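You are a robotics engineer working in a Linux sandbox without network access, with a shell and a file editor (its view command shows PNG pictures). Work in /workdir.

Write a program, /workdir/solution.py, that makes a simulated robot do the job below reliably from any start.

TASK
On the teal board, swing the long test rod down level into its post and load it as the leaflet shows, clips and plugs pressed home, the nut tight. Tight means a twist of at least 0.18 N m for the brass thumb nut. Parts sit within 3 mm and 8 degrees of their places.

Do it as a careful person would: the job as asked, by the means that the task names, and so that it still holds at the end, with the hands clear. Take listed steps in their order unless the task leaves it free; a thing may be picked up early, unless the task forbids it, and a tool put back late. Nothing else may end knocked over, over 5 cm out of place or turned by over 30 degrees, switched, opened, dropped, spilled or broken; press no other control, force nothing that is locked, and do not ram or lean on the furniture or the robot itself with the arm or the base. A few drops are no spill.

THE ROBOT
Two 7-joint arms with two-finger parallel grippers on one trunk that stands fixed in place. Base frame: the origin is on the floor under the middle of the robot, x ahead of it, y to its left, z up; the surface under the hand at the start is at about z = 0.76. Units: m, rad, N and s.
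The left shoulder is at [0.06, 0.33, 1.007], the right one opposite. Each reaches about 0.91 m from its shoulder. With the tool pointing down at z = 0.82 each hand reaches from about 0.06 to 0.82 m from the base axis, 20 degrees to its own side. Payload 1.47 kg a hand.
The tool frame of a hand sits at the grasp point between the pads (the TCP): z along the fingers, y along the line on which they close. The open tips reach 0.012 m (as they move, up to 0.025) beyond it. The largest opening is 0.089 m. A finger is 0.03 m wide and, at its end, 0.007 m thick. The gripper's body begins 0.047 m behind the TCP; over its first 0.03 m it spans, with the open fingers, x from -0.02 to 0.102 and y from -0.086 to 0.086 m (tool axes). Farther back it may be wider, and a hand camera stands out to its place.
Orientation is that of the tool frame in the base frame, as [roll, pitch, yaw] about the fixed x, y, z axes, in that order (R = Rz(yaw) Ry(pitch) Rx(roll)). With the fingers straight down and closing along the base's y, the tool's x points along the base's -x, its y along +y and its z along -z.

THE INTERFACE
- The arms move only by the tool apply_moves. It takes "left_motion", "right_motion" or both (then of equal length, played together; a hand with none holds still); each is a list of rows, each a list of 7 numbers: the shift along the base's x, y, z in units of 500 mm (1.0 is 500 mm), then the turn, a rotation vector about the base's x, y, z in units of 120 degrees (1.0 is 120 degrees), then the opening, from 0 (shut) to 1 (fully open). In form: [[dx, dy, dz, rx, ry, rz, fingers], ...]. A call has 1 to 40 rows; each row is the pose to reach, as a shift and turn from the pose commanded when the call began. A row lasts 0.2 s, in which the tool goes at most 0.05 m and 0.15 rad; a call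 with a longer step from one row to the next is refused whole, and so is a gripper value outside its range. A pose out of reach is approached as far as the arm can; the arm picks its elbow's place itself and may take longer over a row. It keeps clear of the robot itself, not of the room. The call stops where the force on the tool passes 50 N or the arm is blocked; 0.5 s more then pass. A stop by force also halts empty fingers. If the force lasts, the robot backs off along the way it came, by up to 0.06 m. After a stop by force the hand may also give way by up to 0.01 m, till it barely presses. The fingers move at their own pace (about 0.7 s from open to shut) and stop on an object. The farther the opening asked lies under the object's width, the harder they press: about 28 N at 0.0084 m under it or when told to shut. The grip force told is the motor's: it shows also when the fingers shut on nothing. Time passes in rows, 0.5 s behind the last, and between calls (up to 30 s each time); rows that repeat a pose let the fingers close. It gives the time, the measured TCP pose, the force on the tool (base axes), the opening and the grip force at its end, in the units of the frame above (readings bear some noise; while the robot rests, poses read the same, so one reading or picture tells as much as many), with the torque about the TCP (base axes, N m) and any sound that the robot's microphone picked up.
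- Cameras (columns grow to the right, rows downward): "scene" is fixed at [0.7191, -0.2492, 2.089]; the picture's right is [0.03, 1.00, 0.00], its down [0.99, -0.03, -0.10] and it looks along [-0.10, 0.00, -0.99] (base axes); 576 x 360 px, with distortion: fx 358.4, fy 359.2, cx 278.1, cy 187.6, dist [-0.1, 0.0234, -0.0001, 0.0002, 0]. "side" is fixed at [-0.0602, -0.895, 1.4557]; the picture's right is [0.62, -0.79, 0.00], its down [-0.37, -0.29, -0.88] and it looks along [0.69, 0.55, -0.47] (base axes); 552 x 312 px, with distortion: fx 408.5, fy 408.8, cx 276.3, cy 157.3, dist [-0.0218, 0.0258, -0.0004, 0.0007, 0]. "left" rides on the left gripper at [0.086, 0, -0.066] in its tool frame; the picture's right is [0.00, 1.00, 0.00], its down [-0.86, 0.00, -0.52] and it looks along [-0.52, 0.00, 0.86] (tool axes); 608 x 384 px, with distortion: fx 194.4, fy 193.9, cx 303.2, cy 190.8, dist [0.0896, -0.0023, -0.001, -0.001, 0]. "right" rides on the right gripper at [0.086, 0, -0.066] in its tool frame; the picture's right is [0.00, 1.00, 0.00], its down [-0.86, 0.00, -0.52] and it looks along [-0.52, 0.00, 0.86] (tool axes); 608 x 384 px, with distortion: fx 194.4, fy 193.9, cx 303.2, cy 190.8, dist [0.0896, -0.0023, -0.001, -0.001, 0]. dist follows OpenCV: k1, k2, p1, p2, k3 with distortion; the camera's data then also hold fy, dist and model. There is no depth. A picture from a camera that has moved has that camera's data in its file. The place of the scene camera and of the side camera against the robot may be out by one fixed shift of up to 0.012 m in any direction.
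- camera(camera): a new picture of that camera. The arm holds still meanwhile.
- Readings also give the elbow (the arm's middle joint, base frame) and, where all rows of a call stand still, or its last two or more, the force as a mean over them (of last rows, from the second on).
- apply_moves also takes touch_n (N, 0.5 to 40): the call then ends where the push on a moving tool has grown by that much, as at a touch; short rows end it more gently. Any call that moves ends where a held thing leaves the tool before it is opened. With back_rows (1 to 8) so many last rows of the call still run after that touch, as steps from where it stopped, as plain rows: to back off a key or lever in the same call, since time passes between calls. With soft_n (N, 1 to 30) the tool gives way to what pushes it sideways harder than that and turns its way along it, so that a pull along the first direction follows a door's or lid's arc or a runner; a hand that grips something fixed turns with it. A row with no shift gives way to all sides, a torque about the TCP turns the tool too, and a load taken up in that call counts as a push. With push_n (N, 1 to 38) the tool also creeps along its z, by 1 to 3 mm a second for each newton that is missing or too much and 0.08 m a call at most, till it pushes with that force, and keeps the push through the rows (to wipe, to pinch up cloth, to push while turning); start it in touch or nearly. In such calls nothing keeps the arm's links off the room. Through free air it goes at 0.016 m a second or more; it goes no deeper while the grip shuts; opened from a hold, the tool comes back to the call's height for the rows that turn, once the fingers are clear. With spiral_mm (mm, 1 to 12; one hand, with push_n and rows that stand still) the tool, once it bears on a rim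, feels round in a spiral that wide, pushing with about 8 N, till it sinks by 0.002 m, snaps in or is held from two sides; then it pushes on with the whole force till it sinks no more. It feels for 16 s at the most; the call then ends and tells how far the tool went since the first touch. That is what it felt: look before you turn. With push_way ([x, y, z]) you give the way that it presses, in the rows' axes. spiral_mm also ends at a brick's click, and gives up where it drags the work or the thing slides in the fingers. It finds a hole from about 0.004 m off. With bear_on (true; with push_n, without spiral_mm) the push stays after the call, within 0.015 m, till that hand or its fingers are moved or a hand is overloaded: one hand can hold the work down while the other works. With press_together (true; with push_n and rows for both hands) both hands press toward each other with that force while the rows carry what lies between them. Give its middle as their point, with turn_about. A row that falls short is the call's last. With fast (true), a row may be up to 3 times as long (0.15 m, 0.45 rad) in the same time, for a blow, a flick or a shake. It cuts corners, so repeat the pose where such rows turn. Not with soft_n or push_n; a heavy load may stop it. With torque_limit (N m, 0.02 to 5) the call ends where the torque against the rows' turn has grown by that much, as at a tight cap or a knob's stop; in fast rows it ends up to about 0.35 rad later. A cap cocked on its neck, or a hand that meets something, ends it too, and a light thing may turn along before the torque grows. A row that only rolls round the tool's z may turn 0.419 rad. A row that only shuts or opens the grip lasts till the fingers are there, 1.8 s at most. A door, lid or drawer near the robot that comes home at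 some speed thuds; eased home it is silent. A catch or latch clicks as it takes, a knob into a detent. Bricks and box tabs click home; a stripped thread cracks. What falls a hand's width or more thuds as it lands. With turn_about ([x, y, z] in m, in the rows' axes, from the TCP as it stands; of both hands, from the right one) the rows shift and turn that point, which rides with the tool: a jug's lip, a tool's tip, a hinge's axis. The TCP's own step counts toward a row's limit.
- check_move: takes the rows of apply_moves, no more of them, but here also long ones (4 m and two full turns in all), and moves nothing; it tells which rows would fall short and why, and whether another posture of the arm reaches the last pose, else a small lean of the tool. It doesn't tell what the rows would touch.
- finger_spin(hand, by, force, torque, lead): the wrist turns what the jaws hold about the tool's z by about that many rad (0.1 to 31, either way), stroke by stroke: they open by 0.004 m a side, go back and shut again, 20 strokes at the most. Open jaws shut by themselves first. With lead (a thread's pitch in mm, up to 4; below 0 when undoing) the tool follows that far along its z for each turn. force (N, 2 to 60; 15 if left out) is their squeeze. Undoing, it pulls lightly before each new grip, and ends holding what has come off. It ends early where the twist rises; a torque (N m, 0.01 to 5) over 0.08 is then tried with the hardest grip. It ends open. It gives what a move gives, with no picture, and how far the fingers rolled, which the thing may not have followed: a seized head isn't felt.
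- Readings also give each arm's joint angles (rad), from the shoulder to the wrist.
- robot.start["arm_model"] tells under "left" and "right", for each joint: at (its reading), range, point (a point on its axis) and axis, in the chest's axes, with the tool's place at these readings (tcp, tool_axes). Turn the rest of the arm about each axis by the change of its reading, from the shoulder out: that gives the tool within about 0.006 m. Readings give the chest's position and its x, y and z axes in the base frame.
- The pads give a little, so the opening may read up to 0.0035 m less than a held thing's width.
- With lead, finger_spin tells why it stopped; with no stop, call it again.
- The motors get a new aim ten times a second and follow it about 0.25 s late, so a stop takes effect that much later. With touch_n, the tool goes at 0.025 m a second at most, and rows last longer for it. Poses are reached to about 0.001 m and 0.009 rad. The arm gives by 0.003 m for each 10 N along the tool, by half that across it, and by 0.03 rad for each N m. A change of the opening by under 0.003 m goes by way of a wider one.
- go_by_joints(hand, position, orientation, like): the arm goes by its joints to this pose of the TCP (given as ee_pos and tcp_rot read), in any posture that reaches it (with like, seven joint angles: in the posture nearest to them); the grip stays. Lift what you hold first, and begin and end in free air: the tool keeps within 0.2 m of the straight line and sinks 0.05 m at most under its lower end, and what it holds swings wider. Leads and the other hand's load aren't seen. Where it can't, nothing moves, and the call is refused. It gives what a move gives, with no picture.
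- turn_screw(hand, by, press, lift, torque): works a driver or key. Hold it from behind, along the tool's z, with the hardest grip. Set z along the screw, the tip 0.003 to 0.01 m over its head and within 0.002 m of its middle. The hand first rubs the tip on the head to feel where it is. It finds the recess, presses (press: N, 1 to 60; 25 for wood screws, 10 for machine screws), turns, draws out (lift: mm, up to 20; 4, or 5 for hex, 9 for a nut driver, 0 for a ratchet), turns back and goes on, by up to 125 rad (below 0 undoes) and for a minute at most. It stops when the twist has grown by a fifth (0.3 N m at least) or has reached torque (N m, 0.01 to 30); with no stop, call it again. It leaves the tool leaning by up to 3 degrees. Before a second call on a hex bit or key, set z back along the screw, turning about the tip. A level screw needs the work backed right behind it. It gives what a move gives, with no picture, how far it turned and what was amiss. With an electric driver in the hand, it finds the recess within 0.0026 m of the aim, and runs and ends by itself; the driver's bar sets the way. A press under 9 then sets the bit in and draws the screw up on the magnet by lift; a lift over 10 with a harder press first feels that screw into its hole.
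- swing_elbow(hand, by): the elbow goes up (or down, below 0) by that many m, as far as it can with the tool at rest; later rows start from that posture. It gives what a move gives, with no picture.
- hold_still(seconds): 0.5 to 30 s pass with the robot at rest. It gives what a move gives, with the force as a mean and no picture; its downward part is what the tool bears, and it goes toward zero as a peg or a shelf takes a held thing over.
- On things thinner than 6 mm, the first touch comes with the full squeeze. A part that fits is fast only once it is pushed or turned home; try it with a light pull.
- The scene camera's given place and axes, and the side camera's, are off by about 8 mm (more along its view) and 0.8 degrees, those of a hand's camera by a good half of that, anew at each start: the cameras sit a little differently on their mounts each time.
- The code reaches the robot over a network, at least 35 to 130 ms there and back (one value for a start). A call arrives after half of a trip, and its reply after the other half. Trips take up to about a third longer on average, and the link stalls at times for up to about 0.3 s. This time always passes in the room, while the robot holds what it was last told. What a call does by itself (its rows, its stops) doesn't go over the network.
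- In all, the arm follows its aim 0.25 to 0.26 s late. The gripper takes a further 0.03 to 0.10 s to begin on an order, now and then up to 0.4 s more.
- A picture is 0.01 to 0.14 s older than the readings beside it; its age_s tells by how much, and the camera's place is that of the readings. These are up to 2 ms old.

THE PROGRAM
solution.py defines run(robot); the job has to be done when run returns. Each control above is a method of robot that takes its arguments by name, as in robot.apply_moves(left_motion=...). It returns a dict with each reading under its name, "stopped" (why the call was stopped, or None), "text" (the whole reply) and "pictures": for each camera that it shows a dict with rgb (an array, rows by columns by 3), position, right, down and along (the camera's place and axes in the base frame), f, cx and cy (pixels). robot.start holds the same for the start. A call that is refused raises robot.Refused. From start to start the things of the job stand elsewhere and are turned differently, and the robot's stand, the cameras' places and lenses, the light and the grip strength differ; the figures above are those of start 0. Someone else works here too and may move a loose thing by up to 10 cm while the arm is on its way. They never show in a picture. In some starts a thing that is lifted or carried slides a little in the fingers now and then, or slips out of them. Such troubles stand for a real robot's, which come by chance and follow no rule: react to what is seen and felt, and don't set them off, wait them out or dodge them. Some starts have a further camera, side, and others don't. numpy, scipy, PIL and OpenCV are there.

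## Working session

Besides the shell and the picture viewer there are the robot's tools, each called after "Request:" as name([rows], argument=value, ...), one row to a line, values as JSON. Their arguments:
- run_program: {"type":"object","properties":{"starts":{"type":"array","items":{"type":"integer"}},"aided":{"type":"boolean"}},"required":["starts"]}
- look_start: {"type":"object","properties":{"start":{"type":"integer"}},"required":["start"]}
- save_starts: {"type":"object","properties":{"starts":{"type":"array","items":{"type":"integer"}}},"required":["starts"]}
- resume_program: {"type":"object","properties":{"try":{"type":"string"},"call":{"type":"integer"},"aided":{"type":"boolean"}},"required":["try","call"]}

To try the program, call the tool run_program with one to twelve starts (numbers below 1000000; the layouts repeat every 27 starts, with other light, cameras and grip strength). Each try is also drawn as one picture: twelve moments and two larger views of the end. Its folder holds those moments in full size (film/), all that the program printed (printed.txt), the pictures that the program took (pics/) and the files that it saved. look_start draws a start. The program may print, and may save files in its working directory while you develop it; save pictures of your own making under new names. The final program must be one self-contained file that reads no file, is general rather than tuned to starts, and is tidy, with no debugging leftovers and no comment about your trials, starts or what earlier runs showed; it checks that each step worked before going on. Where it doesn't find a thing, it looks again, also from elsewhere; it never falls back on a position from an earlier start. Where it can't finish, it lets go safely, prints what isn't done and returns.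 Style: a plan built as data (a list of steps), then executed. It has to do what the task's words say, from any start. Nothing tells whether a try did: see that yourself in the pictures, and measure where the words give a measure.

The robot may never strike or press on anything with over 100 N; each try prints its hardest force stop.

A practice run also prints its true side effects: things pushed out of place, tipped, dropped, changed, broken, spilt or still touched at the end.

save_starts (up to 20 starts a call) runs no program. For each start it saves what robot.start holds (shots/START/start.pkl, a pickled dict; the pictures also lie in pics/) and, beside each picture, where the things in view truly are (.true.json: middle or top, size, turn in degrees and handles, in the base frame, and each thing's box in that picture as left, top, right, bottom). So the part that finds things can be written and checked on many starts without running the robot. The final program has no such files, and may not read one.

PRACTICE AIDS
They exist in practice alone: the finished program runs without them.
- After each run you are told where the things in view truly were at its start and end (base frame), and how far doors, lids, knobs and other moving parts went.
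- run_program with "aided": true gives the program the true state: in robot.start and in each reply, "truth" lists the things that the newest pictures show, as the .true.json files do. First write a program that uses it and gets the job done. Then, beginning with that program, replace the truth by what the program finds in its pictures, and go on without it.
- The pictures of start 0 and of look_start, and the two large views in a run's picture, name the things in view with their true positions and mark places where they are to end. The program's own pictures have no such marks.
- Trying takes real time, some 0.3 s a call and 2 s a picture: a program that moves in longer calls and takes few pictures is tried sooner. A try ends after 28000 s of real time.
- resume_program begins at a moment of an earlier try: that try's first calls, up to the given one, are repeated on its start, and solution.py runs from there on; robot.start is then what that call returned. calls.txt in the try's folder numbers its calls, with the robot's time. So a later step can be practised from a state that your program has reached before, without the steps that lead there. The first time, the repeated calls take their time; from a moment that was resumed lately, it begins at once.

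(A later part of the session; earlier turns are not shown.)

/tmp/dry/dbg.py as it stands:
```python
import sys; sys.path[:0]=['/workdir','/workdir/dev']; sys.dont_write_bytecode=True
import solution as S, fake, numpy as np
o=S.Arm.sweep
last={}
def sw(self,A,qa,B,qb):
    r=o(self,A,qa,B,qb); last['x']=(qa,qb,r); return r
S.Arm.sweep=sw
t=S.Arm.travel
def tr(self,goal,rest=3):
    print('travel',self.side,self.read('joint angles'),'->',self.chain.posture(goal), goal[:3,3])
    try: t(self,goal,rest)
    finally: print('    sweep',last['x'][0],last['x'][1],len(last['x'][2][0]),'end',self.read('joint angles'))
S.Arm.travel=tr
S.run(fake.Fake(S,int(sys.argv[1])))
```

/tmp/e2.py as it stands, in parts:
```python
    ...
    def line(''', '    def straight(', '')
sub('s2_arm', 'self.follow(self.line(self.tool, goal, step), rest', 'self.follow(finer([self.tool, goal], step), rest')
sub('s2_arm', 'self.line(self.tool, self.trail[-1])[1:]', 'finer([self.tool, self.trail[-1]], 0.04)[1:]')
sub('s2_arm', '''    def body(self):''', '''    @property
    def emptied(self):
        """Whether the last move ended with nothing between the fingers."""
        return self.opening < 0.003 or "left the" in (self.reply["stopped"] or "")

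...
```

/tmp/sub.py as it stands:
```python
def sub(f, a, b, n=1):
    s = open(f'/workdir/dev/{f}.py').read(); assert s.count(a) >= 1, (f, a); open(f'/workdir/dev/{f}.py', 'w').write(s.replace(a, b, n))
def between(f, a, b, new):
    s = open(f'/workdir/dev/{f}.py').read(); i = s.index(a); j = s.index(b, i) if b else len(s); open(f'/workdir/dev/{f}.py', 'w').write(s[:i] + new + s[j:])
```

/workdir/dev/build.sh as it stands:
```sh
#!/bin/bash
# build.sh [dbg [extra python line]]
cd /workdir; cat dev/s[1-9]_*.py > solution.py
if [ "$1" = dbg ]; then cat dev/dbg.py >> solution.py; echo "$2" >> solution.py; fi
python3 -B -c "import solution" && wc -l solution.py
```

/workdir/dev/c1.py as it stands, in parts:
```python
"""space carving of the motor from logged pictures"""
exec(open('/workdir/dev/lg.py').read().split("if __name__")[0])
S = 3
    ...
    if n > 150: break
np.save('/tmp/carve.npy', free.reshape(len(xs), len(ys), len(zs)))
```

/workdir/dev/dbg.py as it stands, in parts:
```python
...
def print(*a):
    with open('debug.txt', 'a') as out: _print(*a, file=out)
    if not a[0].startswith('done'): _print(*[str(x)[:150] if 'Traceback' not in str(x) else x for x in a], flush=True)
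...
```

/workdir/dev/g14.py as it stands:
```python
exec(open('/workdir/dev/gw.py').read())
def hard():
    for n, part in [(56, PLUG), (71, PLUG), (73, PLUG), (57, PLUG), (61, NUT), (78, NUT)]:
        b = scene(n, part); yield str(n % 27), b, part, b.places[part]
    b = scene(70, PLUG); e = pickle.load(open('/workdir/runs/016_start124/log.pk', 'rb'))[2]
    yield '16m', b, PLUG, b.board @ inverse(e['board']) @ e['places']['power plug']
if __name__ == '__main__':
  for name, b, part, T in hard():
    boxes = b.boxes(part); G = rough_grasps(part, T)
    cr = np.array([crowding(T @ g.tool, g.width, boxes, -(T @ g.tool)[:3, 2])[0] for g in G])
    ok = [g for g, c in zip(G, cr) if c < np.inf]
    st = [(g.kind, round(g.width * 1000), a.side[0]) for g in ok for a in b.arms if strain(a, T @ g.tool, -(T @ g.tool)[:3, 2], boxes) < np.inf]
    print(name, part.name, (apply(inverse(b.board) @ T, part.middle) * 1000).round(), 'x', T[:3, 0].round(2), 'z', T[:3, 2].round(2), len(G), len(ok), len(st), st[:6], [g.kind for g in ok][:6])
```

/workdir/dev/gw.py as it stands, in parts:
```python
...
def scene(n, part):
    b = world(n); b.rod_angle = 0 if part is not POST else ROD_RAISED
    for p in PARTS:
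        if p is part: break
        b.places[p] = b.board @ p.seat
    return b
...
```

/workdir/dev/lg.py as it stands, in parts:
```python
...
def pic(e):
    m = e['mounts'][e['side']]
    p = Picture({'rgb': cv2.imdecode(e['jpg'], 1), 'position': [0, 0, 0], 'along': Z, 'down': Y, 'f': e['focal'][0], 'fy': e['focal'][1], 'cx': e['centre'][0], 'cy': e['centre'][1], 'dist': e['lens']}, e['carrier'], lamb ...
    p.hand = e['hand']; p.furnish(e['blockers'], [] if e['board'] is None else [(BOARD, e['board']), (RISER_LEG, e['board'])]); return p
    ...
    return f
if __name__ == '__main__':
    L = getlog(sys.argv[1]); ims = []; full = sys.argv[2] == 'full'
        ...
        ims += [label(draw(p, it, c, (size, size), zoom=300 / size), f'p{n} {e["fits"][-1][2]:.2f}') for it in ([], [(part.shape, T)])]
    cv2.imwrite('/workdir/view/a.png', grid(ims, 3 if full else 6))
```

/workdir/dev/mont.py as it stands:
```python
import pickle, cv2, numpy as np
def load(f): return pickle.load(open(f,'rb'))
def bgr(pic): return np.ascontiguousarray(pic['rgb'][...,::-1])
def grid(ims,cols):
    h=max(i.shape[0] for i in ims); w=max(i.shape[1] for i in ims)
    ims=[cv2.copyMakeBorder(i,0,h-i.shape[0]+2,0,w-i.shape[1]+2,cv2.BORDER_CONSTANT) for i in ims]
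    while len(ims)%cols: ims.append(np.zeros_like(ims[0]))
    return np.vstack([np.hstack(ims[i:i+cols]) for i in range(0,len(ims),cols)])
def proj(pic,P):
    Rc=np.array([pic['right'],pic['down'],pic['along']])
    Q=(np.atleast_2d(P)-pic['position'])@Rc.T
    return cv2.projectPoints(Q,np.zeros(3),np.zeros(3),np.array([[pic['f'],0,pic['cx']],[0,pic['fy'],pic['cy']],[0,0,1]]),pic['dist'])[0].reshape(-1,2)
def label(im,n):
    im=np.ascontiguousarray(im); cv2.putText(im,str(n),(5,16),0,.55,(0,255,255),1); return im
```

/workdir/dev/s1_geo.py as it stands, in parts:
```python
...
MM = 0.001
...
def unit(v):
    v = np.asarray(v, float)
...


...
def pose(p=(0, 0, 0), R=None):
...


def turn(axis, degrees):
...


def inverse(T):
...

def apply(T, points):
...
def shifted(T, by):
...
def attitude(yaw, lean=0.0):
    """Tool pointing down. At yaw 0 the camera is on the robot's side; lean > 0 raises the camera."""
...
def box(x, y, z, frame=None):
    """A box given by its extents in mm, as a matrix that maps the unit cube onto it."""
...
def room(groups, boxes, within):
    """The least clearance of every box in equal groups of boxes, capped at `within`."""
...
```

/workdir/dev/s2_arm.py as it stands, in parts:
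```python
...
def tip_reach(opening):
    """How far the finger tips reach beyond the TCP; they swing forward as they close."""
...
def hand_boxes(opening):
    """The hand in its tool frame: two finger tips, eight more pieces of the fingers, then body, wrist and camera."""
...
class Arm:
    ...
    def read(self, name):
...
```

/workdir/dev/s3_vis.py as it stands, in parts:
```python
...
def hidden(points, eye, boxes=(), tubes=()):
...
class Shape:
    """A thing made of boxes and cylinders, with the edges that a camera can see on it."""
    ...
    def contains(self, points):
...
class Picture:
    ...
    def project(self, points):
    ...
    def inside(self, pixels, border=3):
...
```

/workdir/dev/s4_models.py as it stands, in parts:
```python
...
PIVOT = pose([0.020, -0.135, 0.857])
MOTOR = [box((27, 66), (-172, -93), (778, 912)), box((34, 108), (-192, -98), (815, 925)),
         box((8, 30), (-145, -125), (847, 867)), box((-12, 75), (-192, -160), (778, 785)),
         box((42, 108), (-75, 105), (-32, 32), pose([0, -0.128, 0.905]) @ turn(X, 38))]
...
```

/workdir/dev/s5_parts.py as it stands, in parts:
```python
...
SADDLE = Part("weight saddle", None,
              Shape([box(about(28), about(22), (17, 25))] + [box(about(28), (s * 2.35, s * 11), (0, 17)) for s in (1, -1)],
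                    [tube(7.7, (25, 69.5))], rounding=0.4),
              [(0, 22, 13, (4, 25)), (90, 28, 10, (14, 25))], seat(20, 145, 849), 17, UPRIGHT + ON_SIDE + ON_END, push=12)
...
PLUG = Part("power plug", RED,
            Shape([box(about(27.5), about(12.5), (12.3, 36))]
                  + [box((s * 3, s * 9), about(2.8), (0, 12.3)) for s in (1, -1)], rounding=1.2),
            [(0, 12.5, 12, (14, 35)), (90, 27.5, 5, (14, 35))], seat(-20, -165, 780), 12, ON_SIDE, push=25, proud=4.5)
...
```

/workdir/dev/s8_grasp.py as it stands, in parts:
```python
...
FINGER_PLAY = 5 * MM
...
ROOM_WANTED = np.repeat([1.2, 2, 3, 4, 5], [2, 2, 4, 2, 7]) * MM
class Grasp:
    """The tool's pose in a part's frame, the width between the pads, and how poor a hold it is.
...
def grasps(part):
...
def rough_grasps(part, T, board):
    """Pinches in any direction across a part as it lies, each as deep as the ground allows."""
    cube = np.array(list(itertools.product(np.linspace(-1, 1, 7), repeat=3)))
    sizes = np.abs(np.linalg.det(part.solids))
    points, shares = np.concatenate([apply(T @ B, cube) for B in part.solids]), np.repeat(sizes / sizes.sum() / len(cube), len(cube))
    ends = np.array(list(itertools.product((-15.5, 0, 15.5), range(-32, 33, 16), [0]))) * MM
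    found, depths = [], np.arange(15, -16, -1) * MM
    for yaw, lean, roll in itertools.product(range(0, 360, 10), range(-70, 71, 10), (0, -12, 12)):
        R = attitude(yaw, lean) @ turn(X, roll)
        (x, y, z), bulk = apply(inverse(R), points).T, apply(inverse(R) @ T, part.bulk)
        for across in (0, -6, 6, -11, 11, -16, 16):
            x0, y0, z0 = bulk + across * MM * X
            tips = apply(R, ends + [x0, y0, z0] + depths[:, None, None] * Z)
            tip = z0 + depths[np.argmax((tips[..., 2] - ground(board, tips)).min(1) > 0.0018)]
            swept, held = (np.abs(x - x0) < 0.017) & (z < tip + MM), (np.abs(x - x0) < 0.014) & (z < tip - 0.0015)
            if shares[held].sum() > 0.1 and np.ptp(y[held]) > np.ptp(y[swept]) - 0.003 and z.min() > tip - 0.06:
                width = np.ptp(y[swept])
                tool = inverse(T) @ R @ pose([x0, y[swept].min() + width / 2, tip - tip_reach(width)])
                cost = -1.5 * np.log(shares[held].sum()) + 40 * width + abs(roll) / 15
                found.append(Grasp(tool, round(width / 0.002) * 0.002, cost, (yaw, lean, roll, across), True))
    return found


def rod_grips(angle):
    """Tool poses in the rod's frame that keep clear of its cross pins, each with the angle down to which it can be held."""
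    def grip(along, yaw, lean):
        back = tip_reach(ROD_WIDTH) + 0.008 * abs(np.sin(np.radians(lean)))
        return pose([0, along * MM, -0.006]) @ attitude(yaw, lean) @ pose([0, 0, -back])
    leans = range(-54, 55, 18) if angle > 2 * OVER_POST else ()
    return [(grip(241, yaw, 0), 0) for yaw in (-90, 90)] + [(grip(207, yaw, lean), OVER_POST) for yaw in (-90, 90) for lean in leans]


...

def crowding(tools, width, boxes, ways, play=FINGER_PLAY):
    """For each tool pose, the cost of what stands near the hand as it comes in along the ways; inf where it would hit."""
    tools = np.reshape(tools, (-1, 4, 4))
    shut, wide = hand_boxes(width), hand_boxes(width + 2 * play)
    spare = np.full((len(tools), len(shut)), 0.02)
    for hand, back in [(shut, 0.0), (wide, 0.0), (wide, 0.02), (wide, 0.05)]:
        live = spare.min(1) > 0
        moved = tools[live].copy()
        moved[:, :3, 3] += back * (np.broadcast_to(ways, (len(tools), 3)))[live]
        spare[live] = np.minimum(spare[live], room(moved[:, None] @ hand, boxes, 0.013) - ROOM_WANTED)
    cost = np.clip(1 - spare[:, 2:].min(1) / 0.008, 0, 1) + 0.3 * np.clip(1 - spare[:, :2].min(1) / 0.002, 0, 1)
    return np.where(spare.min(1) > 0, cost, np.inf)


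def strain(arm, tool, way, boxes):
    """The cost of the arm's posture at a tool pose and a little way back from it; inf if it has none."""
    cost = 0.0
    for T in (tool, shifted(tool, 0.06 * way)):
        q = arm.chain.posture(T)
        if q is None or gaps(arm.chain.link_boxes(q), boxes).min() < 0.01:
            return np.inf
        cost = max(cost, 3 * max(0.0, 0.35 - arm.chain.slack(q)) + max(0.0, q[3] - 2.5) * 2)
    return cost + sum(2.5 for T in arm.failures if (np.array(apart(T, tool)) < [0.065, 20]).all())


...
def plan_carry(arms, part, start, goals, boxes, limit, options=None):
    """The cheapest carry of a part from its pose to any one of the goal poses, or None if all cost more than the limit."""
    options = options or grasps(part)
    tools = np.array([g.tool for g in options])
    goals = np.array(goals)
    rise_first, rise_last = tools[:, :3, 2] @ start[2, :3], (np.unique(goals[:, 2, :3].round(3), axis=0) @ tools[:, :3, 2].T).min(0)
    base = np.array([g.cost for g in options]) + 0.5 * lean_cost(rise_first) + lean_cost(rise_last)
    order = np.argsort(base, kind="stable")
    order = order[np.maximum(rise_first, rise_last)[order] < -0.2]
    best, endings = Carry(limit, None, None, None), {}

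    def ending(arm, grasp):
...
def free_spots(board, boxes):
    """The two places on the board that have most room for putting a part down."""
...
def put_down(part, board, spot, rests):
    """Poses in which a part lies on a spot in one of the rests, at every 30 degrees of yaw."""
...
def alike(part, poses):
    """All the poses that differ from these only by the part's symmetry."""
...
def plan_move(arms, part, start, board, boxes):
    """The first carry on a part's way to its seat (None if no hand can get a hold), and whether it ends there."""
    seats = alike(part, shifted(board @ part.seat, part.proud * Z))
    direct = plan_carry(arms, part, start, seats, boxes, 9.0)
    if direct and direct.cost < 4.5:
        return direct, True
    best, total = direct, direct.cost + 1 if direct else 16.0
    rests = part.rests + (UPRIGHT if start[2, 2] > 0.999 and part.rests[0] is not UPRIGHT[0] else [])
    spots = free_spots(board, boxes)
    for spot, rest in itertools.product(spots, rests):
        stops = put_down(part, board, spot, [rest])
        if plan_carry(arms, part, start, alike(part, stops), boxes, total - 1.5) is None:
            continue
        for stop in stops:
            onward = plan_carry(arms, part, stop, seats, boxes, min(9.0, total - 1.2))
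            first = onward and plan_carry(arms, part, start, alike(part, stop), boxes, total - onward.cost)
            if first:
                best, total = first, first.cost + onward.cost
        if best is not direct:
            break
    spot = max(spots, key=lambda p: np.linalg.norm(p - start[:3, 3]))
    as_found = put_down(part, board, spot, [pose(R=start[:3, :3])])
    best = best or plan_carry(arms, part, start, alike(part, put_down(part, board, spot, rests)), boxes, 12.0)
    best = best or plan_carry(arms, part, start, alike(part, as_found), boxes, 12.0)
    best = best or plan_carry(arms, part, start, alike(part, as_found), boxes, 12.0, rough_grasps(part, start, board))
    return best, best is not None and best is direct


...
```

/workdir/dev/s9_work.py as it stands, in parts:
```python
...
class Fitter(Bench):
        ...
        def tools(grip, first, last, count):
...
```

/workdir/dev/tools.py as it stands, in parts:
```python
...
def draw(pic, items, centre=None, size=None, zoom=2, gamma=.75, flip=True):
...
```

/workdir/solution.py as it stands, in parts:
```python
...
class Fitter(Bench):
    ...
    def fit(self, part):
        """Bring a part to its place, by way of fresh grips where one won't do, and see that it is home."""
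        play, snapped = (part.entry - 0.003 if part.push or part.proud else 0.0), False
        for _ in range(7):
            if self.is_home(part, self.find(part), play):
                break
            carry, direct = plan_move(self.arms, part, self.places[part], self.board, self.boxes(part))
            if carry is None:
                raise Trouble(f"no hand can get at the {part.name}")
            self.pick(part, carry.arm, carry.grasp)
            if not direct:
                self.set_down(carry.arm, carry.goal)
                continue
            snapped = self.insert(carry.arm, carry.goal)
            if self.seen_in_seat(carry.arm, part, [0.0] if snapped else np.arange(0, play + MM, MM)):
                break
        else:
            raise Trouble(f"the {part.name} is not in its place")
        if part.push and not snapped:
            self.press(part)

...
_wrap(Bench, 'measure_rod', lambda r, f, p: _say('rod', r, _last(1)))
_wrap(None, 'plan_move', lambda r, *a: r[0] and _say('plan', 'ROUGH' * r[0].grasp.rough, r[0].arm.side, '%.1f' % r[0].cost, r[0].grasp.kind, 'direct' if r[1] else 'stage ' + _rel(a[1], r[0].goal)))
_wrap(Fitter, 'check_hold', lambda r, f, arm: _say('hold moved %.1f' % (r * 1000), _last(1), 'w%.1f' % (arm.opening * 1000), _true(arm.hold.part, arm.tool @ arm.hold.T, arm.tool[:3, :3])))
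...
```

```bash
cd /workdir; cat > dev/c2.py <<'E'
exec(open('/workdir/dev/lg.py').read().split("if __name__")[0])
S = 3; F = np.load('/tmp/carve.npy'); xs, ys, zs = np.arange(0, 135, S), np.arange(-215, 10, S), np.arange(786, 1010, S)
G = np.stack(np.meshgrid(xs, ys, zs, indexing='ij'), -1) * MM
mine = Shape(MOTOR).contains(G.reshape(-1, 3)).reshape(F.shape)
ims = []
for x in (30, 39, 51, 63, 75, 84, 90, 96, 102, 108):
    i = x // S; im = np.dstack([np.uint8(np.clip(F[i] * 50, 0, 255))] * 3).transpose(1, 0, 2)[::-1]; k = 5
    im = cv2.resize(im, None, fx=k, fy=k, interpolation=0)
    m = cv2.resize(np.uint8(mine[i].T[::-1]), None, fx=k, fy=k, interpolation=0)
    cv2.drawContours(im, cv2.findContours(m, cv2.RETR_LIST, cv2.CHAIN_APPROX_NONE)[0], -1, (0, 0, 255), 1)
    for y in range(-200, 10, 20): cv2.putText(im, str(-y), (int((y - ys[0]) / S * k) - 10, im.shape[0] - 3), 0, .3, (0, 160, 0)); cv2.line(im, (int((y - ys[0]) / S * k + 2), im.shape[0] - 18), (int((y - ys[0]) / S * k + 2), im.shape[0] - 12), (0, 160, 0))
    for z in range(800, 1010, 20): cv2.putText(im, str(z), (0, im.shape[0] - int((z - zs[0]) / S * k)), 0, .3, (0, 160, 0))
    ims.append(label(im, f'x{x}'))
cv2.imwrite('/workdir/view/a.png', grid(ims, 5))
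E
python3 dev/c2.py
```

```text
(no output)
```

View /workdir/view/a.png

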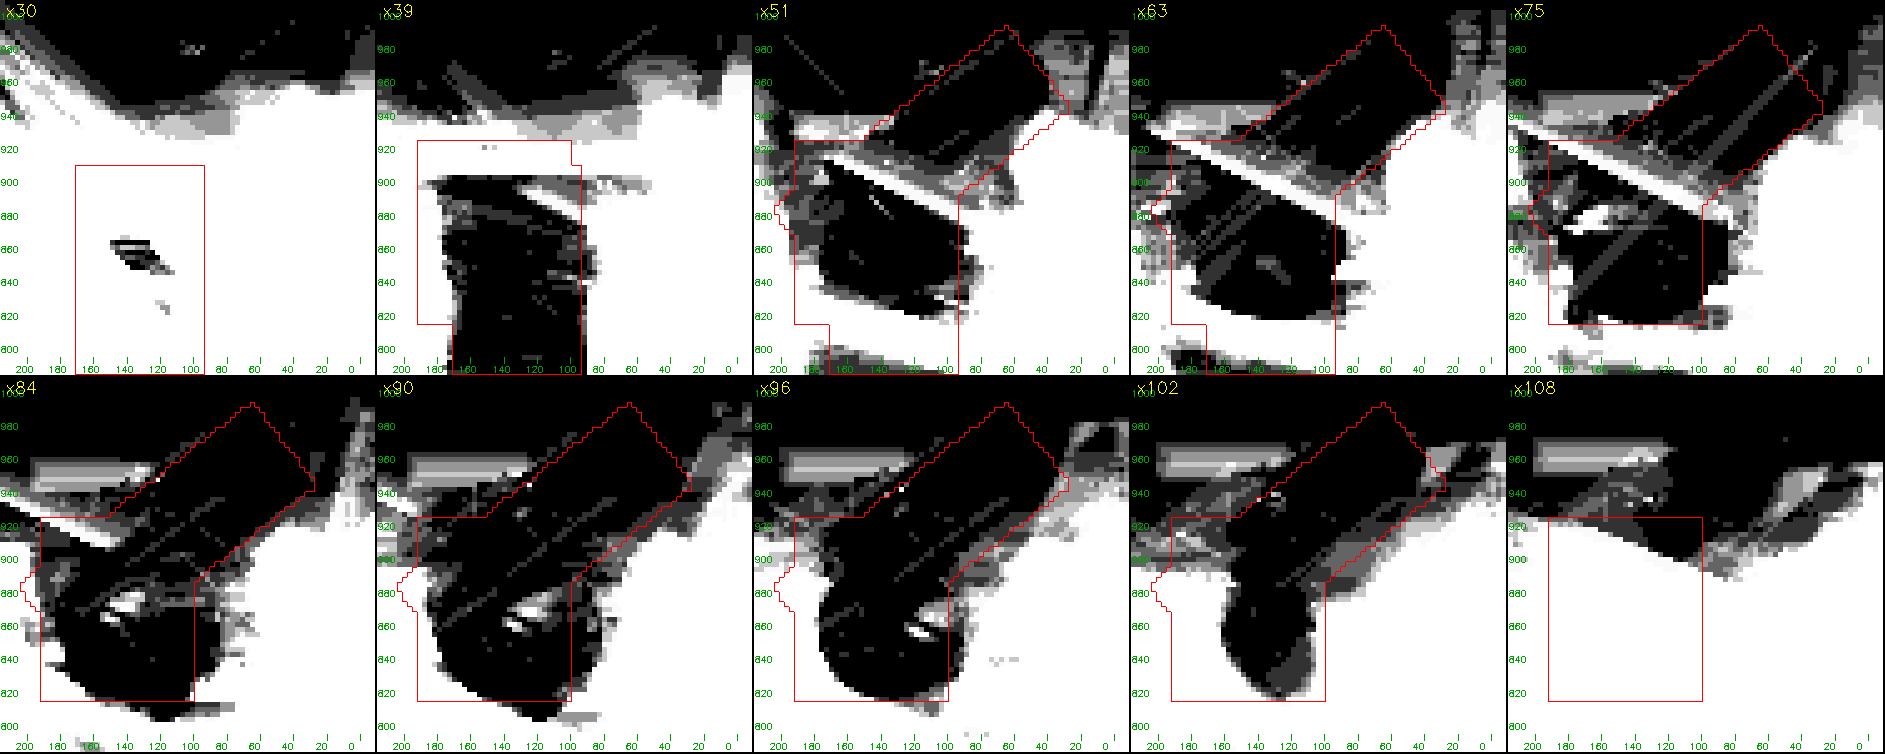

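```bash
cd /workdir; python3 - <<'E'
exec(open('/workdir/dev/sub.py').read())
between('s4_models', 'MOTOR = [', 'ROD_BOXES = ', '''MOTOR_AXIS = pose([0, -0.128, 0.905]) @ turn(X, 38)
MOTOR = [box((27, 66), (-172, -93), (778, 912)), box((8, 30), (-145, -125), (847, 867)), box((-12, 75), (-192, -160), (778, 785)),
         box((42, 108), (-45, 105), (-32, 32), MOTOR_AXIS), box((58, 92), (-80, -45), (-14, 14), MOTOR_AXIS),
         *(box((14, 80), (-45, 45), (-19, 19), PIVOT @ turn(X, angle)) for angle in (0, 45, 90, 135))]
''')
E
grep -n "MOTOR" dev/s*.py | grep -v sol_; cat dev/sub.py; sed -n 1,40p dev/tools.py
cat > dev/c3.py <<'E'
exec(open('/workdir/dev/lg.py').read().split("if __name__")[0])
ims = []; used = []
for run in sorted(glob.glob('/workdir/runs/017_*')):
    L = pickle.load(open(run + '/log.pk', 'rb')); board = L[-1]['board']
    for e in L[3:]:
        e = dict(e, mounts=L[-1]['mounts'], board=board); p = pic(e); c = apply(board, [.08, -.165, .87]); d = p.eye - c
        hand = e['carrier'] @ hand_boxes(e['reply'][e['side']][e['side'] + '_opening'])[:13]
        pts = c + np.random.default_rng(0).normal(0, .015, (30, 3))
        if np.linalg.norm(d) > .3 or not p.inside(p.project(c), 20) or hidden(pts, p.eye, hand).mean() > .25 or d[1] > .03 or d[0] < -.08 or any(unit(d) @ u > .985 for u in used): continue
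        used.append(unit(d)); size = int(.16 * 194 / np.linalg.norm(d))
        p.blockers = np.zeros((0, 4, 4))
        ims.append(label(draw(p, [(Shape(MOTOR[3:]), board)], c, (size, size), zoom=450 / size), f'{run[-3:]} p{e["n"]} {(d * 1000).round()}'))
print(len(ims)); cv2.imwrite('/workdir/view/a.png', grid(ims[:8], 4))
E
python3 dev/c3.py
```

```text
dev/s4_models.py:28:MOTOR_AXIS = pose([0, -0.128, 0.905]) @ turn(X, 38)
dev/s4_models.py:29:MOTOR = [box((27, 66), (-172, -93), (778, 912)), box((8, 30), (-145, -125), (847, 867)), box((-12, 75), (-192, -160), (778, 785)),
dev/s4_models.py:30:         box((42, 108), (-45, 105), (-32, 32), MOTOR_AXIS), box((58, 92), (-80, -45), (-14, 14), MOTOR_AXIS),
dev/s7_eyes.py:91:        solids = [self.board @ np.concatenate([MOTOR, ROOM, [self.easel], BOARD.cores[0], PEGS])]
dev/s7_eyes.py:228:            if gaps(guess @ part.solids, self.board @ np.r_[MOTOR, ROOM, [self.easel]]).min() > -0.006:
def sub(f, a, b, n=1):
    s = open(f'/workdir/dev/{f}.py').read(); assert s.count(a) >= 1, (f, a); open(f'/workdir/dev/{f}.py', 'w').write(s.replace(a, b, n))
def between(f, a, b, new):
    s = open(f'/workdir/dev/{f}.py').read(); i = s.index(a); j = s.index(b, i) if b else len(s); open(f'/workdir/dev/{f}.py', 'w').write(s[:i] + new + s[j:])
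import sys, pickle, numpy as np, cv2, types, glob, os
sys.path.insert(0, '/workdir/dev')
from mont import load, bgr, grid, label
for f in ['s1_geo', 's2_arm', 's3_vis', 's4_models', 's5_parts', 's6_find', 's7_eyes', 's8_grasp', 's9_work']:
    if os.path.exists(f'/workdir/dev/{f}.py'): exec(open(f'/workdir/dev/{f}.py').read())
def draw(pic, items, centre=None, size=None, zoom=2, gamma=.75, flip=True):
    h, w = pic.rgb.shape[:2]
    if centre is None: c = np.array([(w - 1) / 2, (h - 1) / 2]); size = (w, h)
    else: c = pic.project(np.array(centre))
    s = -1 if flip else 1
    W, H = int(size[0] * zoom), int(size[1] * zoom)
    M = np.array([[s * zoom, 0, (W - 1) / 2 - s * zoom * c[0]], [0, s * zoom, (H - 1) / 2 - s * zoom * c[1]]])
    im = cv2.warpAffine((255 * (pic.rgb[..., ::-1] / 255) ** gamma).astype(np.uint8), M, (W, H), flags=cv2.INTER_CUBIC)
    for shape, T in items:
        _, at, _, rim = contour(pic, shape, T, not getattr(shape, 'own', False))
        for p, r in zip(at @ M[:, :2].T + M[:, 2], rim):
            cv2.circle(im, tuple(int(v) for v in np.round(p * 16)), 12, (255, 0, 255) if r else (0, 255, 255), -1, cv2.LINE_AA, 4)
    return im
def ortho(pic, origin, u, v, nu, nv, res):
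    a, b = np.meshgrid(np.arange(*nu, res), np.arange(*nv, res))
    P = np.asarray(origin) + a[..., None] * MM * np.asarray(u) + b[..., None] * MM * np.asarray(v)
    return (255 * (sample(pic.rgb, pic.project(P))[..., ::-1] / 255) ** .75).astype(np.uint8).copy()
def ruled(im, nu, nv, res, step):
    im = im.copy()
    for a in np.arange(np.ceil(nu[0] / step) * step, max(nu), step):
        x = int(round((a - nu[0]) / res)); im[::4, min(x, im.shape[1] - 1)] = (0, 0, 255); cv2.putText(im, f'{a:g}', (x + 2, 10), 0, .35, (0, 255, 255))
    for b in np.arange(np.ceil(nv[0] / step) * step, max(nv), step):
        y = int(round((b - nv[0]) / res)); im[min(y, im.shape[0] - 1), ::4] = (0, 0, 255); cv2.putText(im, f'{b:g}', (0, y - 2), 0, .35, (0, 255, 255))
    return im
11
```

View /workdir/view/a.png

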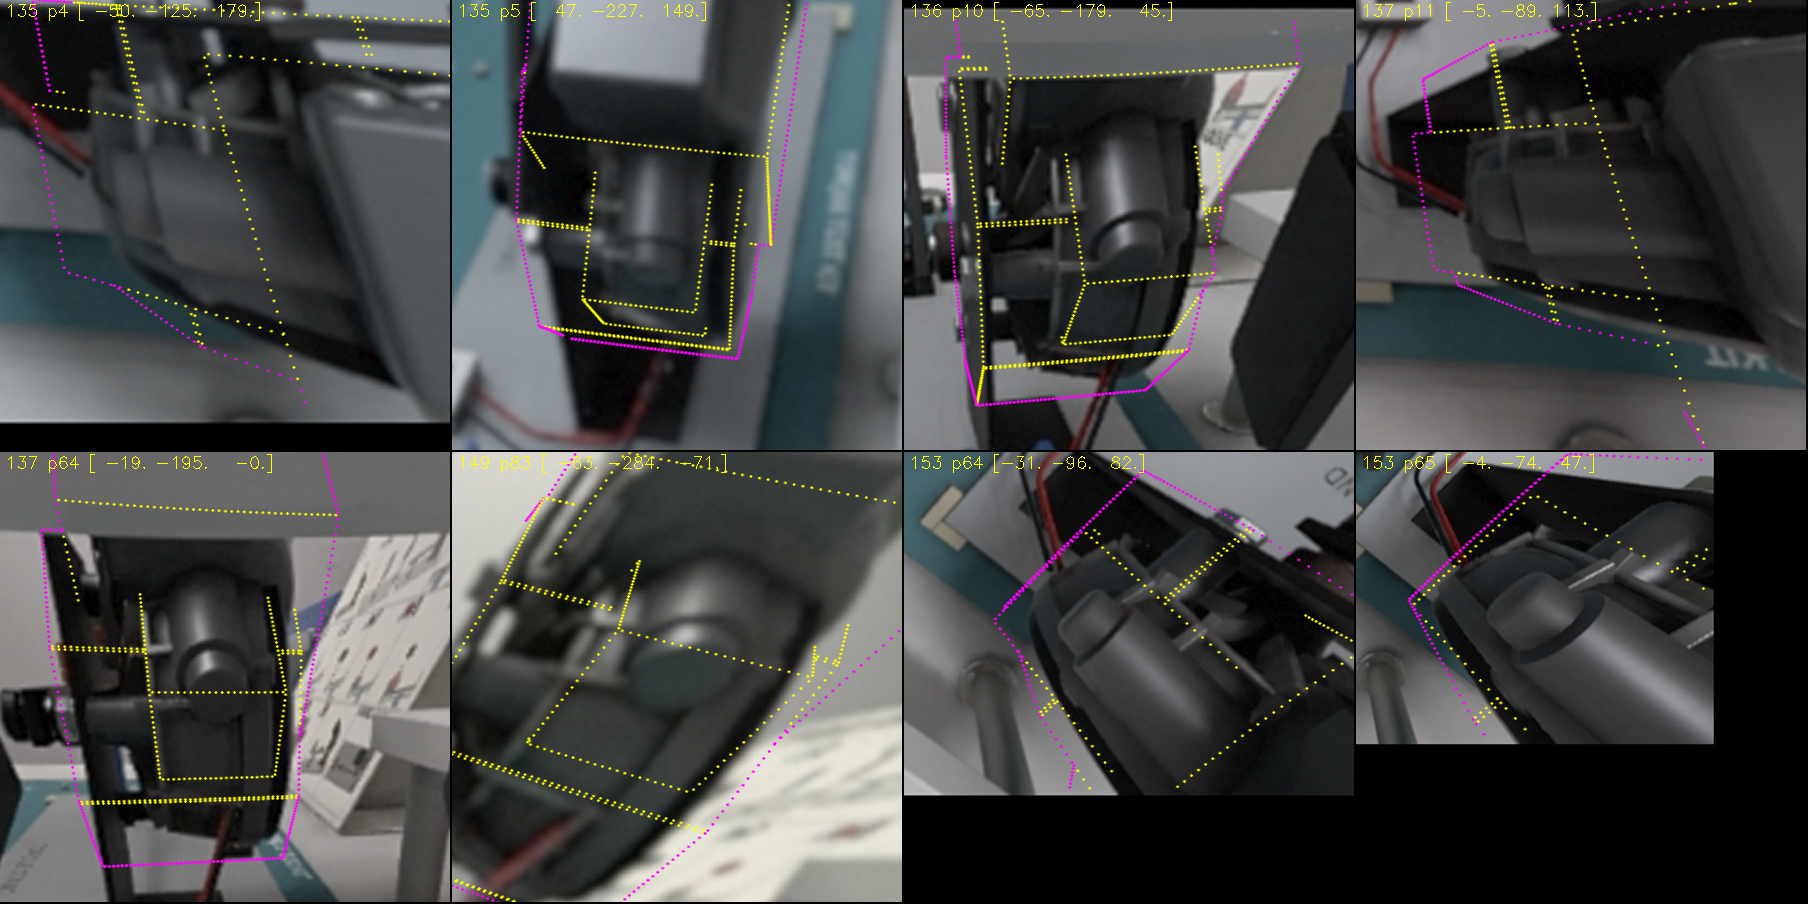

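```bash
cd /workdir; cat dev/g16.py | head -40; cat dev/g18.py; (timeout 500 python3 dev/g17.py 19 0.1 > /tmp/a19.txt &  timeout 500 python3 dev/g17.py 3 0.05 > /tmp/a3.txt; wait); cat /tmp/a19.txt; echo; cat /tmp/a3.txt
```

```text
exec(open('/workdir/dev/g14.py').read().split("if __name__ == '__main__':\n  for name")[0])
def rough_grasps(part, T, board):
    """Pinches in any direction across a part as it lies, each as deep as the ground allows."""
    cube = np.array(list(itertools.product(np.linspace(-1, 1, 7), repeat=3)))
    sizes = np.abs(np.linalg.det(part.solids))
    points = np.concatenate([apply(T @ B, cube) for B in part.solids])
    shares = np.repeat(sizes / sizes.sum() / len(cube), len(cube))
    found, depths = [], np.arange(15, -16, -1) * MM
    corners = np.array(list(itertools.product((-0.0155, 0, 0.0155), (-0.032, -0.016, 0, 0.016, 0.032), (0,))))
    for yaw, lean, roll in itertools.product(range(0, 360, 10), range(-70, 71, 10), ROLLS):
        R = attitude(yaw, lean) @ turn(X, roll)
        (x, y, z), (x0, y0, z0) = apply(inverse(R), points).T, apply(inverse(R) @ T, part.bulk)
        for across in (0, -6, 6, -11, 11, -16, 16, -21, 21):
            beside = np.abs(x - x0 - across * MM)
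            tips = apply(R, corners + [x0 + across * MM, y0, z0] + depths[:, None, None] * Z)
            tip = z0 + depths[np.argmax((tips[..., 2] - ground(board, tips)).min(1) > 0.0018)]
            swept, held = (beside < 0.017) & (z < tip + 0.001), (beside < 0.014) & (z < tip - 0.0015)
            if shares[held].sum() > LEAST and np.ptp(y[held]) > np.ptp(y[swept]) - 0.003:
                width = np.ptp(y[swept])
                tool = inverse(T) @ R @ pose([x0 + across * MM, y[swept].min() + width / 2, tip - tip_reach(width)])
                cost = -1.5 * np.log(shares[held].sum()) + 40 * width + abs(roll) / 15
                found.append(Grasp(tool, round(width / 0.002) * 0.002, cost, (yaw, lean, roll, across, round(shares[held].sum(), 2)), True))
    return found
ROLLS = (0, -12, 12, -24, 24); LEAST = 0.06
if __name__ == '__main__':
  for name, b, part, T in list(hard())[int(sys.argv[1])::2]:
    t0 = time.time(); boxes = b.boxes(part); G = rough_grasps(part, T, b.board); t1 = time.time()
    ok = []
    for w in {g.width for g in G}:
        some = [g for g in G if g.width == w]; tools = T @ np.array([g.tool for g in some])
        ok += [g for g, c in zip(some, crowding(tools, w, boxes, -tools[:, :3, 2])) if c < np.inf]
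    ok.sort(key=lambda g: g.cost)
    st = [(*map(float, g.kind), round(g.width * 1000), a.side[0]) for g in ok[:200] for a in b.arms if strain(a, T @ g.tool, -(T @ g.tool)[:3, 2], boxes) < np.inf]
    print(name, part.name, len(G), len(ok), len(st), st[:4], '%.0f %.0f s' % (t1 - t0, time.time() - t1), flush=True)
"""plans for all layouts: g18.py 0|1"""
exec(open('/workdir/dev/gw.py').read())
for n in ALL[int(sys.argv[1])::2]:
    line = f'{n % 27:2d}'; t0 = time.time()
    for part in PARTS:
        b = scene(n, part)
        if part not in b.places: continue
        T = b.places[part]; txt = ''; boxes = b.boxes(part)
        for k in range(5):
            c, last = plan_move(b.arms, part, T, b.board, boxes)
            if c is None: txt += ' NONE!!'; break
            txt += f' {"R" * c.grasp.rough}{c.arm.side[0]}{c.cost:.1f}'; T = c.goal
            if last: break
        else: txt += ' LOOP!!'
        if k > 1 or c is None or c.cost > 5.9 or (part is POST and c.cost > 2.5): line += f' | {part.name.split()[-1 if "weight" not in part.name[3:] else 0][:3]}' + txt
    print(line, f'{time.time() - t0:.0f}s', mem(), flush=True)
3.7 [223.3  68.1  10.6  13.7  -6.2] w26 held 0.11 [(10, 11, 8.7), (14, 22, 8.9), (1, 23, 5.1), (3, 23, 8.8)] ['r']
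3.8 [227.   68.5   7.   14.7  -5. ] w27 held 0.11 [(1, 23, 5.0), (10, 11, 9.0), (14, 22, 9.4), (8, 11, 9.6)] ['r']
1.5 [194.8  58.8  34.5  12.   -7.7] w27 held 0.10 [(0, 22, 2.7), (14, 29, 6.9), (10, 11, 6.9), (9, 4, 6.0)] ['r']
0.7 [246.9  68.9 -15.1  15.8   1.1] w30 held 0.14 [(1, 23, 1.9), (14, 22, 5.9), (8, 11, 4.9), (3, 23, 4.3)] ['r']
3.5 [231.9  69.2   2.   16.2  -0.8] w28 held 0.11 [(8, 11, 7.5), (10, 11, 8.6), (1, 23, 4.9), (14, 22, 8.9)] ['r']
-5.4 [ 88.8 -41.6  30.5 -12.2  -3.8] w24 held 0.10 [(0, 23, -4.2), (9, 11, -1.3), (15, 22, 1.8), (2, 23, -0.2)] ['r']
-1.5 [205.7  60.8  24.6   7.9   7.6] w42 held 0.61 [(9, 6, 2.5), (1, 34, -0.3), (10, 11, 3.7), (14, 29, 3.9)] ['r']
-1.1 [341.7  -3.7 -32.3  -7.8  -6.2] w20 held 0.10 [(1, 35, 0.1), (10, 8, 4.1), (14, 16, 4.2), (6, 11, 4.7)] ['r']

-4.8 [ 92.4  66.4   4.7   2.8 -12.3] w18 held 0.05 [(10, 11, 0.2), (0, 22, -3.5), (14, 23, 0.8), (5, 12, 1.0)] []
-4.7 [ 89.4  67.    7.9   4.2 -12.1] w18 held 0.06 [(10, 11, 0.3), (14, 22, 0.5), (0, 22, -2.9), (15, 3, 1.9)] []
-5.1 [116.9  61.3 -12.9  -1.1 -12.1] w21 held 0.06 [(0, 22, -3.9), (10, 11, -0.0), (13, 71, 0.4), (14, 23, 2.8)] []
-3.8 [134.   56.7 -31.8  -3.3 -11.6] w22 held 0.06 [(11, 19, 1.2), (0, 22, -2.6), (10, 11, 1.3), (5, 12, -0.7)] []
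-4.4 [ 94.   68.3   2.4   6.3 -12. ] w18 held 0.05 [(10, 11, 0.6), (14, 22, 0.6), (5, 12, 0.1), (0, 22, -0.5)] []
-8.9 [44.7 69.9 41.6 15.1 -8.3] w19 held 0.05 [(14, 22, -3.9), (11, 23, -3.6), (10, 11, -3.4), (5, 12, -3.8)] []
-4.3 [ 96.2  67.    0.5   3.  -12.2] w18 held 0.05 [(10, 11, 0.7), (14, 22, 0.7), (0, 22, -3.0), (5, 12, -0.0)] []
-4.7 [113.6  64.2 -11.5   2.7 -12.1] w18 held 0.06 [(10, 11, 0.3), (14, 23, 0.5), (0, 22, -1.7), (5, 12, 0.3)] []
```

```bash
cd /workdir; (timeout 570 python3 dev/g18.py 0 > /tmp/p0.txt 2>&1 & timeout 570 python3 dev/g18.py 1 > /tmp/p1.txt 2>&1; wait); sort -n /tmp/p0.txt /tmp/p1.txt
```

```text
 0 | pos l3.2 32s 325
 1 | plu r2.9 l0.8 r3.9 20s 305
 2 | plu Rr4.4 r1.5 l5.6 22s 347
 3 | plu NONE!! 23s 335
 4 | plu Rl3.9 Rl1.9 Rr1.9 Rl1.8 Rr1.8 LOOP!! 25s 350
 5 24s 351
 6 | sad Rr5.0 l4.3 r1.5 27s 350
 7 29s 359
 8 17s 350
 9 14s 367
10 | pos l3.2 18s 351
11 24s 367
12 14s 356
13 | plu l6.4 12s 367
14 20s 358
15 20s 367
16 46s 358
17 | plu Rr4.4 r1.5 l5.5 27s 375
18 18s 358
19 | sad Rl4.7 l4.2 r1.3 | plu NONE!! 32s 375
21 22s 358
23 20s 375
24 | plu Rr3.5 r1.5 l5.5 47s 359
25 21s 375
```

```bash
cd /workdir; cat dev/g14.py | head -30; cat > dev/g22.py <<'E'
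exec(open('/workdir/dev/g14.py').read().split("if __name__ == '__main__':\n  for name")[0])
name, b, part, T = [h for h in hard() if h[0] == sys.argv[1]][0]
boxes = b.boxes(part)
src = open('/workdir/dev/s8_grasp.py').read(); src = src[src.index('def rough_grasps'):src.index('def rod_grips')]
for name, edits in [('base', []), ('across', [('(0, -6, 6, -11, 11, -16, 16)', 'range(-18, 19, 3)')]), ('lean', [('range(-70, 71, 10)', 'range(-70, 71, 5)')]),
                    ('both', [('(0, -6, 6, -11, 11, -16, 16)', 'range(-18, 19, 3)'), ('range(-70, 71, 10)', 'range(-70, 71, 5)'), ('(0, -12, 12)', '(0, -12, 12, -24, 24)')])]:
    s = src
    for a, c in edits: s = s.replace(a, c)
    exec(s); t0 = time.time(); G = rough_grasps(part, T, b.board); t1 = time.time(); ok = []; near = []
    for w in {g.width for g in G}:
        some = [g for g in G if g.width == w]; tools = T @ np.array([g.tool for g in some])
        ok += [g for g, c in zip(some, crowding(tools, w, boxes, -tools[:, :3, 2])) if c < np.inf]
        near += [g for g, c in zip(some, crowding(tools, w, boxes, 0 * tools[:, :3, 2], .004)) if c < np.inf]
    print(name, len(G), len(ok), len(near), '%.0f %.0f s' % (t1 - t0, time.time() - t1), [(g.kind, g.width, round(g.cost, 1)) for g in sorted(ok, key=lambda g: g.cost)[:5]], [(g.kind, g.width, round(g.cost, 1)) for g in sorted(near, key=lambda g: g.cost)[:5]])
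E
python3 dev/g22.py 19
```

```text
exec(open('/workdir/dev/gw.py').read())
def hard():
    for n, part in [(56, PLUG), (71, PLUG), (73, PLUG), (57, PLUG), (61, NUT), (78, NUT)]:
        b = scene(n, part); yield str(n % 27), b, part, b.places[part]
    b = scene(70, PLUG); e = pickle.load(open('/workdir/runs/016_start124/log.pk', 'rb'))[2]
    yield '16m', b, PLUG, b.board @ inverse(e['board']) @ e['places']['power plug']
if __name__ == '__main__':
  for name, b, part, T in hard():
    boxes = b.boxes(part); G = rough_grasps(part, T)
    cr = np.array([crowding(T @ g.tool, g.width, boxes, -(T @ g.tool)[:3, 2])[0] for g in G])
    ok = [g for g, c in zip(G, cr) if c < np.inf]
    st = [(g.kind, round(g.width * 1000), a.side[0]) for g in ok for a in b.arms if strain(a, T @ g.tool, -(T @ g.tool)[:3, 2], boxes) < np.inf]
    print(name, part.name, (apply(inverse(b.board) @ T, part.middle) * 1000).round(), 'x', T[:3, 0].round(2), 'z', T[:3, 2].round(2), len(G), len(ok), len(st), st[:6], [g.kind for g in ok][:6])
base 6664 0 0 2 2 s [] []
across 12048 1 1 3 4 s [((240, 70, 0, 12), 0.026000000000000002, np.float64(4.3))] [((240, 70, 0, 12), 0.026000000000000002, np.float64(4.3))]
lean 12648 0 0 3 4 s [] []
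both 38228 1 1 9 9 s [((240, 70, 0, 12), 0.026000000000000002, np.float64(4.3))] [((240, 70, 0, 12), 0.026000000000000002, np.float64(4.3))]
```

```bash
cd /workdir; cp dev/s8_grasp.py dev/old_s8_grid.txt; python3 - <<'E'
exec(open('/workdir/dev/sub.py').read())
between('s8_grasp', 'def rough_grasps', 'def rod_grips', '''def rough_grasps(part, T, boxes):
    """Pinches across a part as it lies, from all sides, bred so that they hold much of it and leave the hand room."""
    cube = np.array(list(itertools.product(np.linspace(-1, 1, 7), repeat=3)))
    sizes, bulk = np.abs(np.linalg.det(part.solids)), apply(T, part.bulk)
    points = np.concatenate([apply(T @ B, cube) for B in part.solids]) - bulk
    shares = np.repeat(sizes / sizes.sum() / len(cube), len(cube))

    def pinch(yaw, lean, roll, across, tip):
        R = attitude(yaw, lean) @ turn(X, roll)
        x, y, z = (points @ R[:3, :3] - [across, 0, tip]).T
        swept, held = (np.abs(x) < 0.017) & (z < MM), (np.abs(x) < 0.014) & (z < -0.0015)
        if shares[held].sum() < 0.1 or np.ptp(y[held]) < np.ptp(y[swept]) - 0.003 or z.min() < -0.06 or abs(lean) > 75:
            return None
        width = np.ptp(y[swept])
        tool = inverse(T) @ shifted(R, bulk) @ pose([across, y[swept].min() + width / 2, tip - tip_reach(width)])
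        cost = -1.5 * np.log(shares[held].sum()) + 40 * width + abs(roll) / 15
        return Grasp(tool, np.ceil(width / 0.002) * 0.002, cost, (yaw, lean, roll, across, tip), True)

    rng, found, best = np.random.default_rng(0), [], {}
    trials = rng.uniform([0, -75, -25, -0.02, -0.012], [360, 75, 25, 0.02, 0.014], (5000, 5))
    for spread in np.geomspace(2, 0.4, 16):
        brood = [grasp for grasp in itertools.starmap(pinch, trials) if grasp]
        for width in {grasp.width for grasp in brood}:
            group = [grasp for grasp in brood if grasp.width == width]
            tools = T @ np.array([grasp.tool for grasp in group])
            for grasp, crowd in zip(group, crowding(tools, width, boxes, -tools[:, :3, 2], hit=5)):
                side = (grasp.kind[0] % 360 // 30, grasp.kind[1] // 40)
                best[side] = min(best.get(side, (np.inf,)), (grasp.cost + crowd, grasp.kind))
                found += [grasp] if crowd < 5 else []
        parents = np.repeat([kind for _, kind in sorted(best.values())[:24]], 50, axis=0)
        trials = parents + spread * rng.normal(0, [5, 5, 5, 0.002, 0.002], parents.shape)
    return found


''')
between('s8_grasp', 'def crowding', 'def strain', '''def crowding(tools, width, boxes, ways, play=FINGER_PLAY, hit=np.inf):
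    """For each tool pose, the cost of what stands near the hand as it comes in along the ways; over `hit` where it would hit."""
    tools = np.reshape(tools, (-1, 4, 4))
    shut, wide = hand_boxes(width), hand_boxes(width + 2 * play)
    spare = np.full((len(tools), len(shut)), 0.02)
    for hand, back in [(shut, 0.0), (wide, 0.0), (wide, 0.02), (wide, 0.05)]:
        live = spare.min(1) > 0
        moved = tools[live].copy()
        moved[:, :3, 3] += back * (np.broadcast_to(ways, (len(tools), 3)))[live]
        spare[live] = np.minimum(spare[live], room(moved[:, None] @ hand, boxes, 0.013) - ROOM_WANTED)
        spare[~live] -= 0.003
    cost = np.clip(1 - spare[:, 2:].min(1) / 0.008, 0, 1) + 0.3 * np.clip(1 - spare[:, :2].min(1) / 0.002, 0, 1)
    return np.where(spare.min(1) > 0, cost, hit - spare.min(1) / MM)


''')
sub('s8_grasp', 'rough_grasps(part, start, board))', 'rough_grasps(part, start, boxes))')
sub('s8_grasp', '''    options = options or grasps(part)
''', '''    options = grasps(part) if options is None else options
    if not options:
        return None
''')
E
cat > dev/g23.py <<'E'
exec(open('/workdir/dev/g14.py').read().split("if __name__ == '__main__':\n  for name")[0])
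def more():
    yield from hard()
    for n, part in [(60, SADDLE), (73, SADDLE), (58, PLUG), (78, PLUG)]:
        b = scene(n, part); yield str(n % 27), b, part, b.places[part]
for name, b, part, T in list(more())[int(sys.argv[1])::2]:
    boxes = b.boxes(part); t0 = time.time(); G = rough_grasps(part, T, boxes); t1 = time.time()
    spot = max(free_spots(b.board, boxes), key=lambda p: np.linalg.norm(p - T[:3, 3]))
    c = plan_carry(b.arms, part, T, alike(part, put_down(part, b.board, spot, [pose(R=T[:3, :3])])), boxes, 12.0, G)
    print(name, part.name, len(G), '%.0f %.0f s' % (t1 - t0, time.time() - t1), c and (c.arm.side, round(c.cost, 1), round(c.grasp.cost, 1), (np.array(c.grasp.kind) * [1, 1, 1, 1000, 1000]).round(), c.grasp.width, 'share %.2f' % np.exp(-(c.grasp.cost - 40 * c.grasp.width - abs(c.grasp.kind[2]) / 15) / 1.5)), flush=True)
E
(python3 dev/g23.py 0 > /tmp/p0.txt 2>&1 & python3 dev/g23.py 1 > /tmp/p1.txt 2>&1; wait); cat /tmp/p0.txt /tmp/p1.txt
```

```text
2 power plug 1831 5 1 s ('right', np.float64(4.3), np.float64(3.2), array([ 74., -16.,  -0.,  -2.,   0.]), np.float64(0.04), 'share 0.36')
19 power plug 93 4 5 s ('right', np.float64(9.5), np.float64(4.5), array([227.,  64.,   6.,  12.,  -5.]), np.float64(0.028), 'share 0.13')
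7 thumb nut 1217 6 6 s ('right', np.float64(5.3), np.float64(3.7), array([142.,  41., -13.,  13.,   1.]), np.float64(0.026000000000000002), 'share 0.29')
16m power plug 2196 4 1 s ('right', np.float64(3.7), np.float64(3.2), array([ 59., -12.,  -0.,  -2.,   0.]), np.float64(0.042), 'share 0.36')
19 weight saddle 3137 5 1 s ('left', np.float64(3.8), np.float64(3.4), array([378.,  -5.,  -0.,  10.,  -1.]), np.float64(0.038), 'share 0.29')
24 power plug 4446 4 7 s ('right', np.float64(3.1), np.float64(2.8), array([37., -0., -1.,  8.,  2.]), np.float64(0.038), 'share 0.45')
17 power plug 2468 6 2 s ('right', np.float64(4.3), np.float64(3.2), array([ 94., -22.,   0.,  -8.,   2.]), np.float64(0.036000000000000004), 'share 0.32')
3 power plug 0 6 0 s None
24 thumb nut 3708 6 70 s ('left', np.float64(4.1), np.float64(2.7), array([176.,  20.,  -6.,  10.,   5.]), np.float64(0.028), 'share 0.47')
6 weight saddle 4463 5 1 s ('right', np.float64(4.4), np.float64(3.1), array([317., -32.,  -0.,  -3.,   1.]), np.float64(0.038), 'share 0.36')
4 power plug 8006 5 75 s ('left', np.float64(3.6), np.float64(2.2), array([252., -14.,   0.,  -4.,   7.]), np.float64(0.04), 'share 0.67')
```

```bash
cd /workdir; python3 - <<'E'
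exec(open('/workdir/dev/sub.py').read())
sub('s9_work', 'if part.push and not snapped:', 'if part.push and (part.proud or not snapped):')
sub('dbg', "r[0].grasp.kind, 'direct'", "np.round(r[0].grasp.kind, 3), 'direct'")
E
dev/build.sh dbg; cp solution.py dev/sol_018.py
```

```text
2108 solution.py
```

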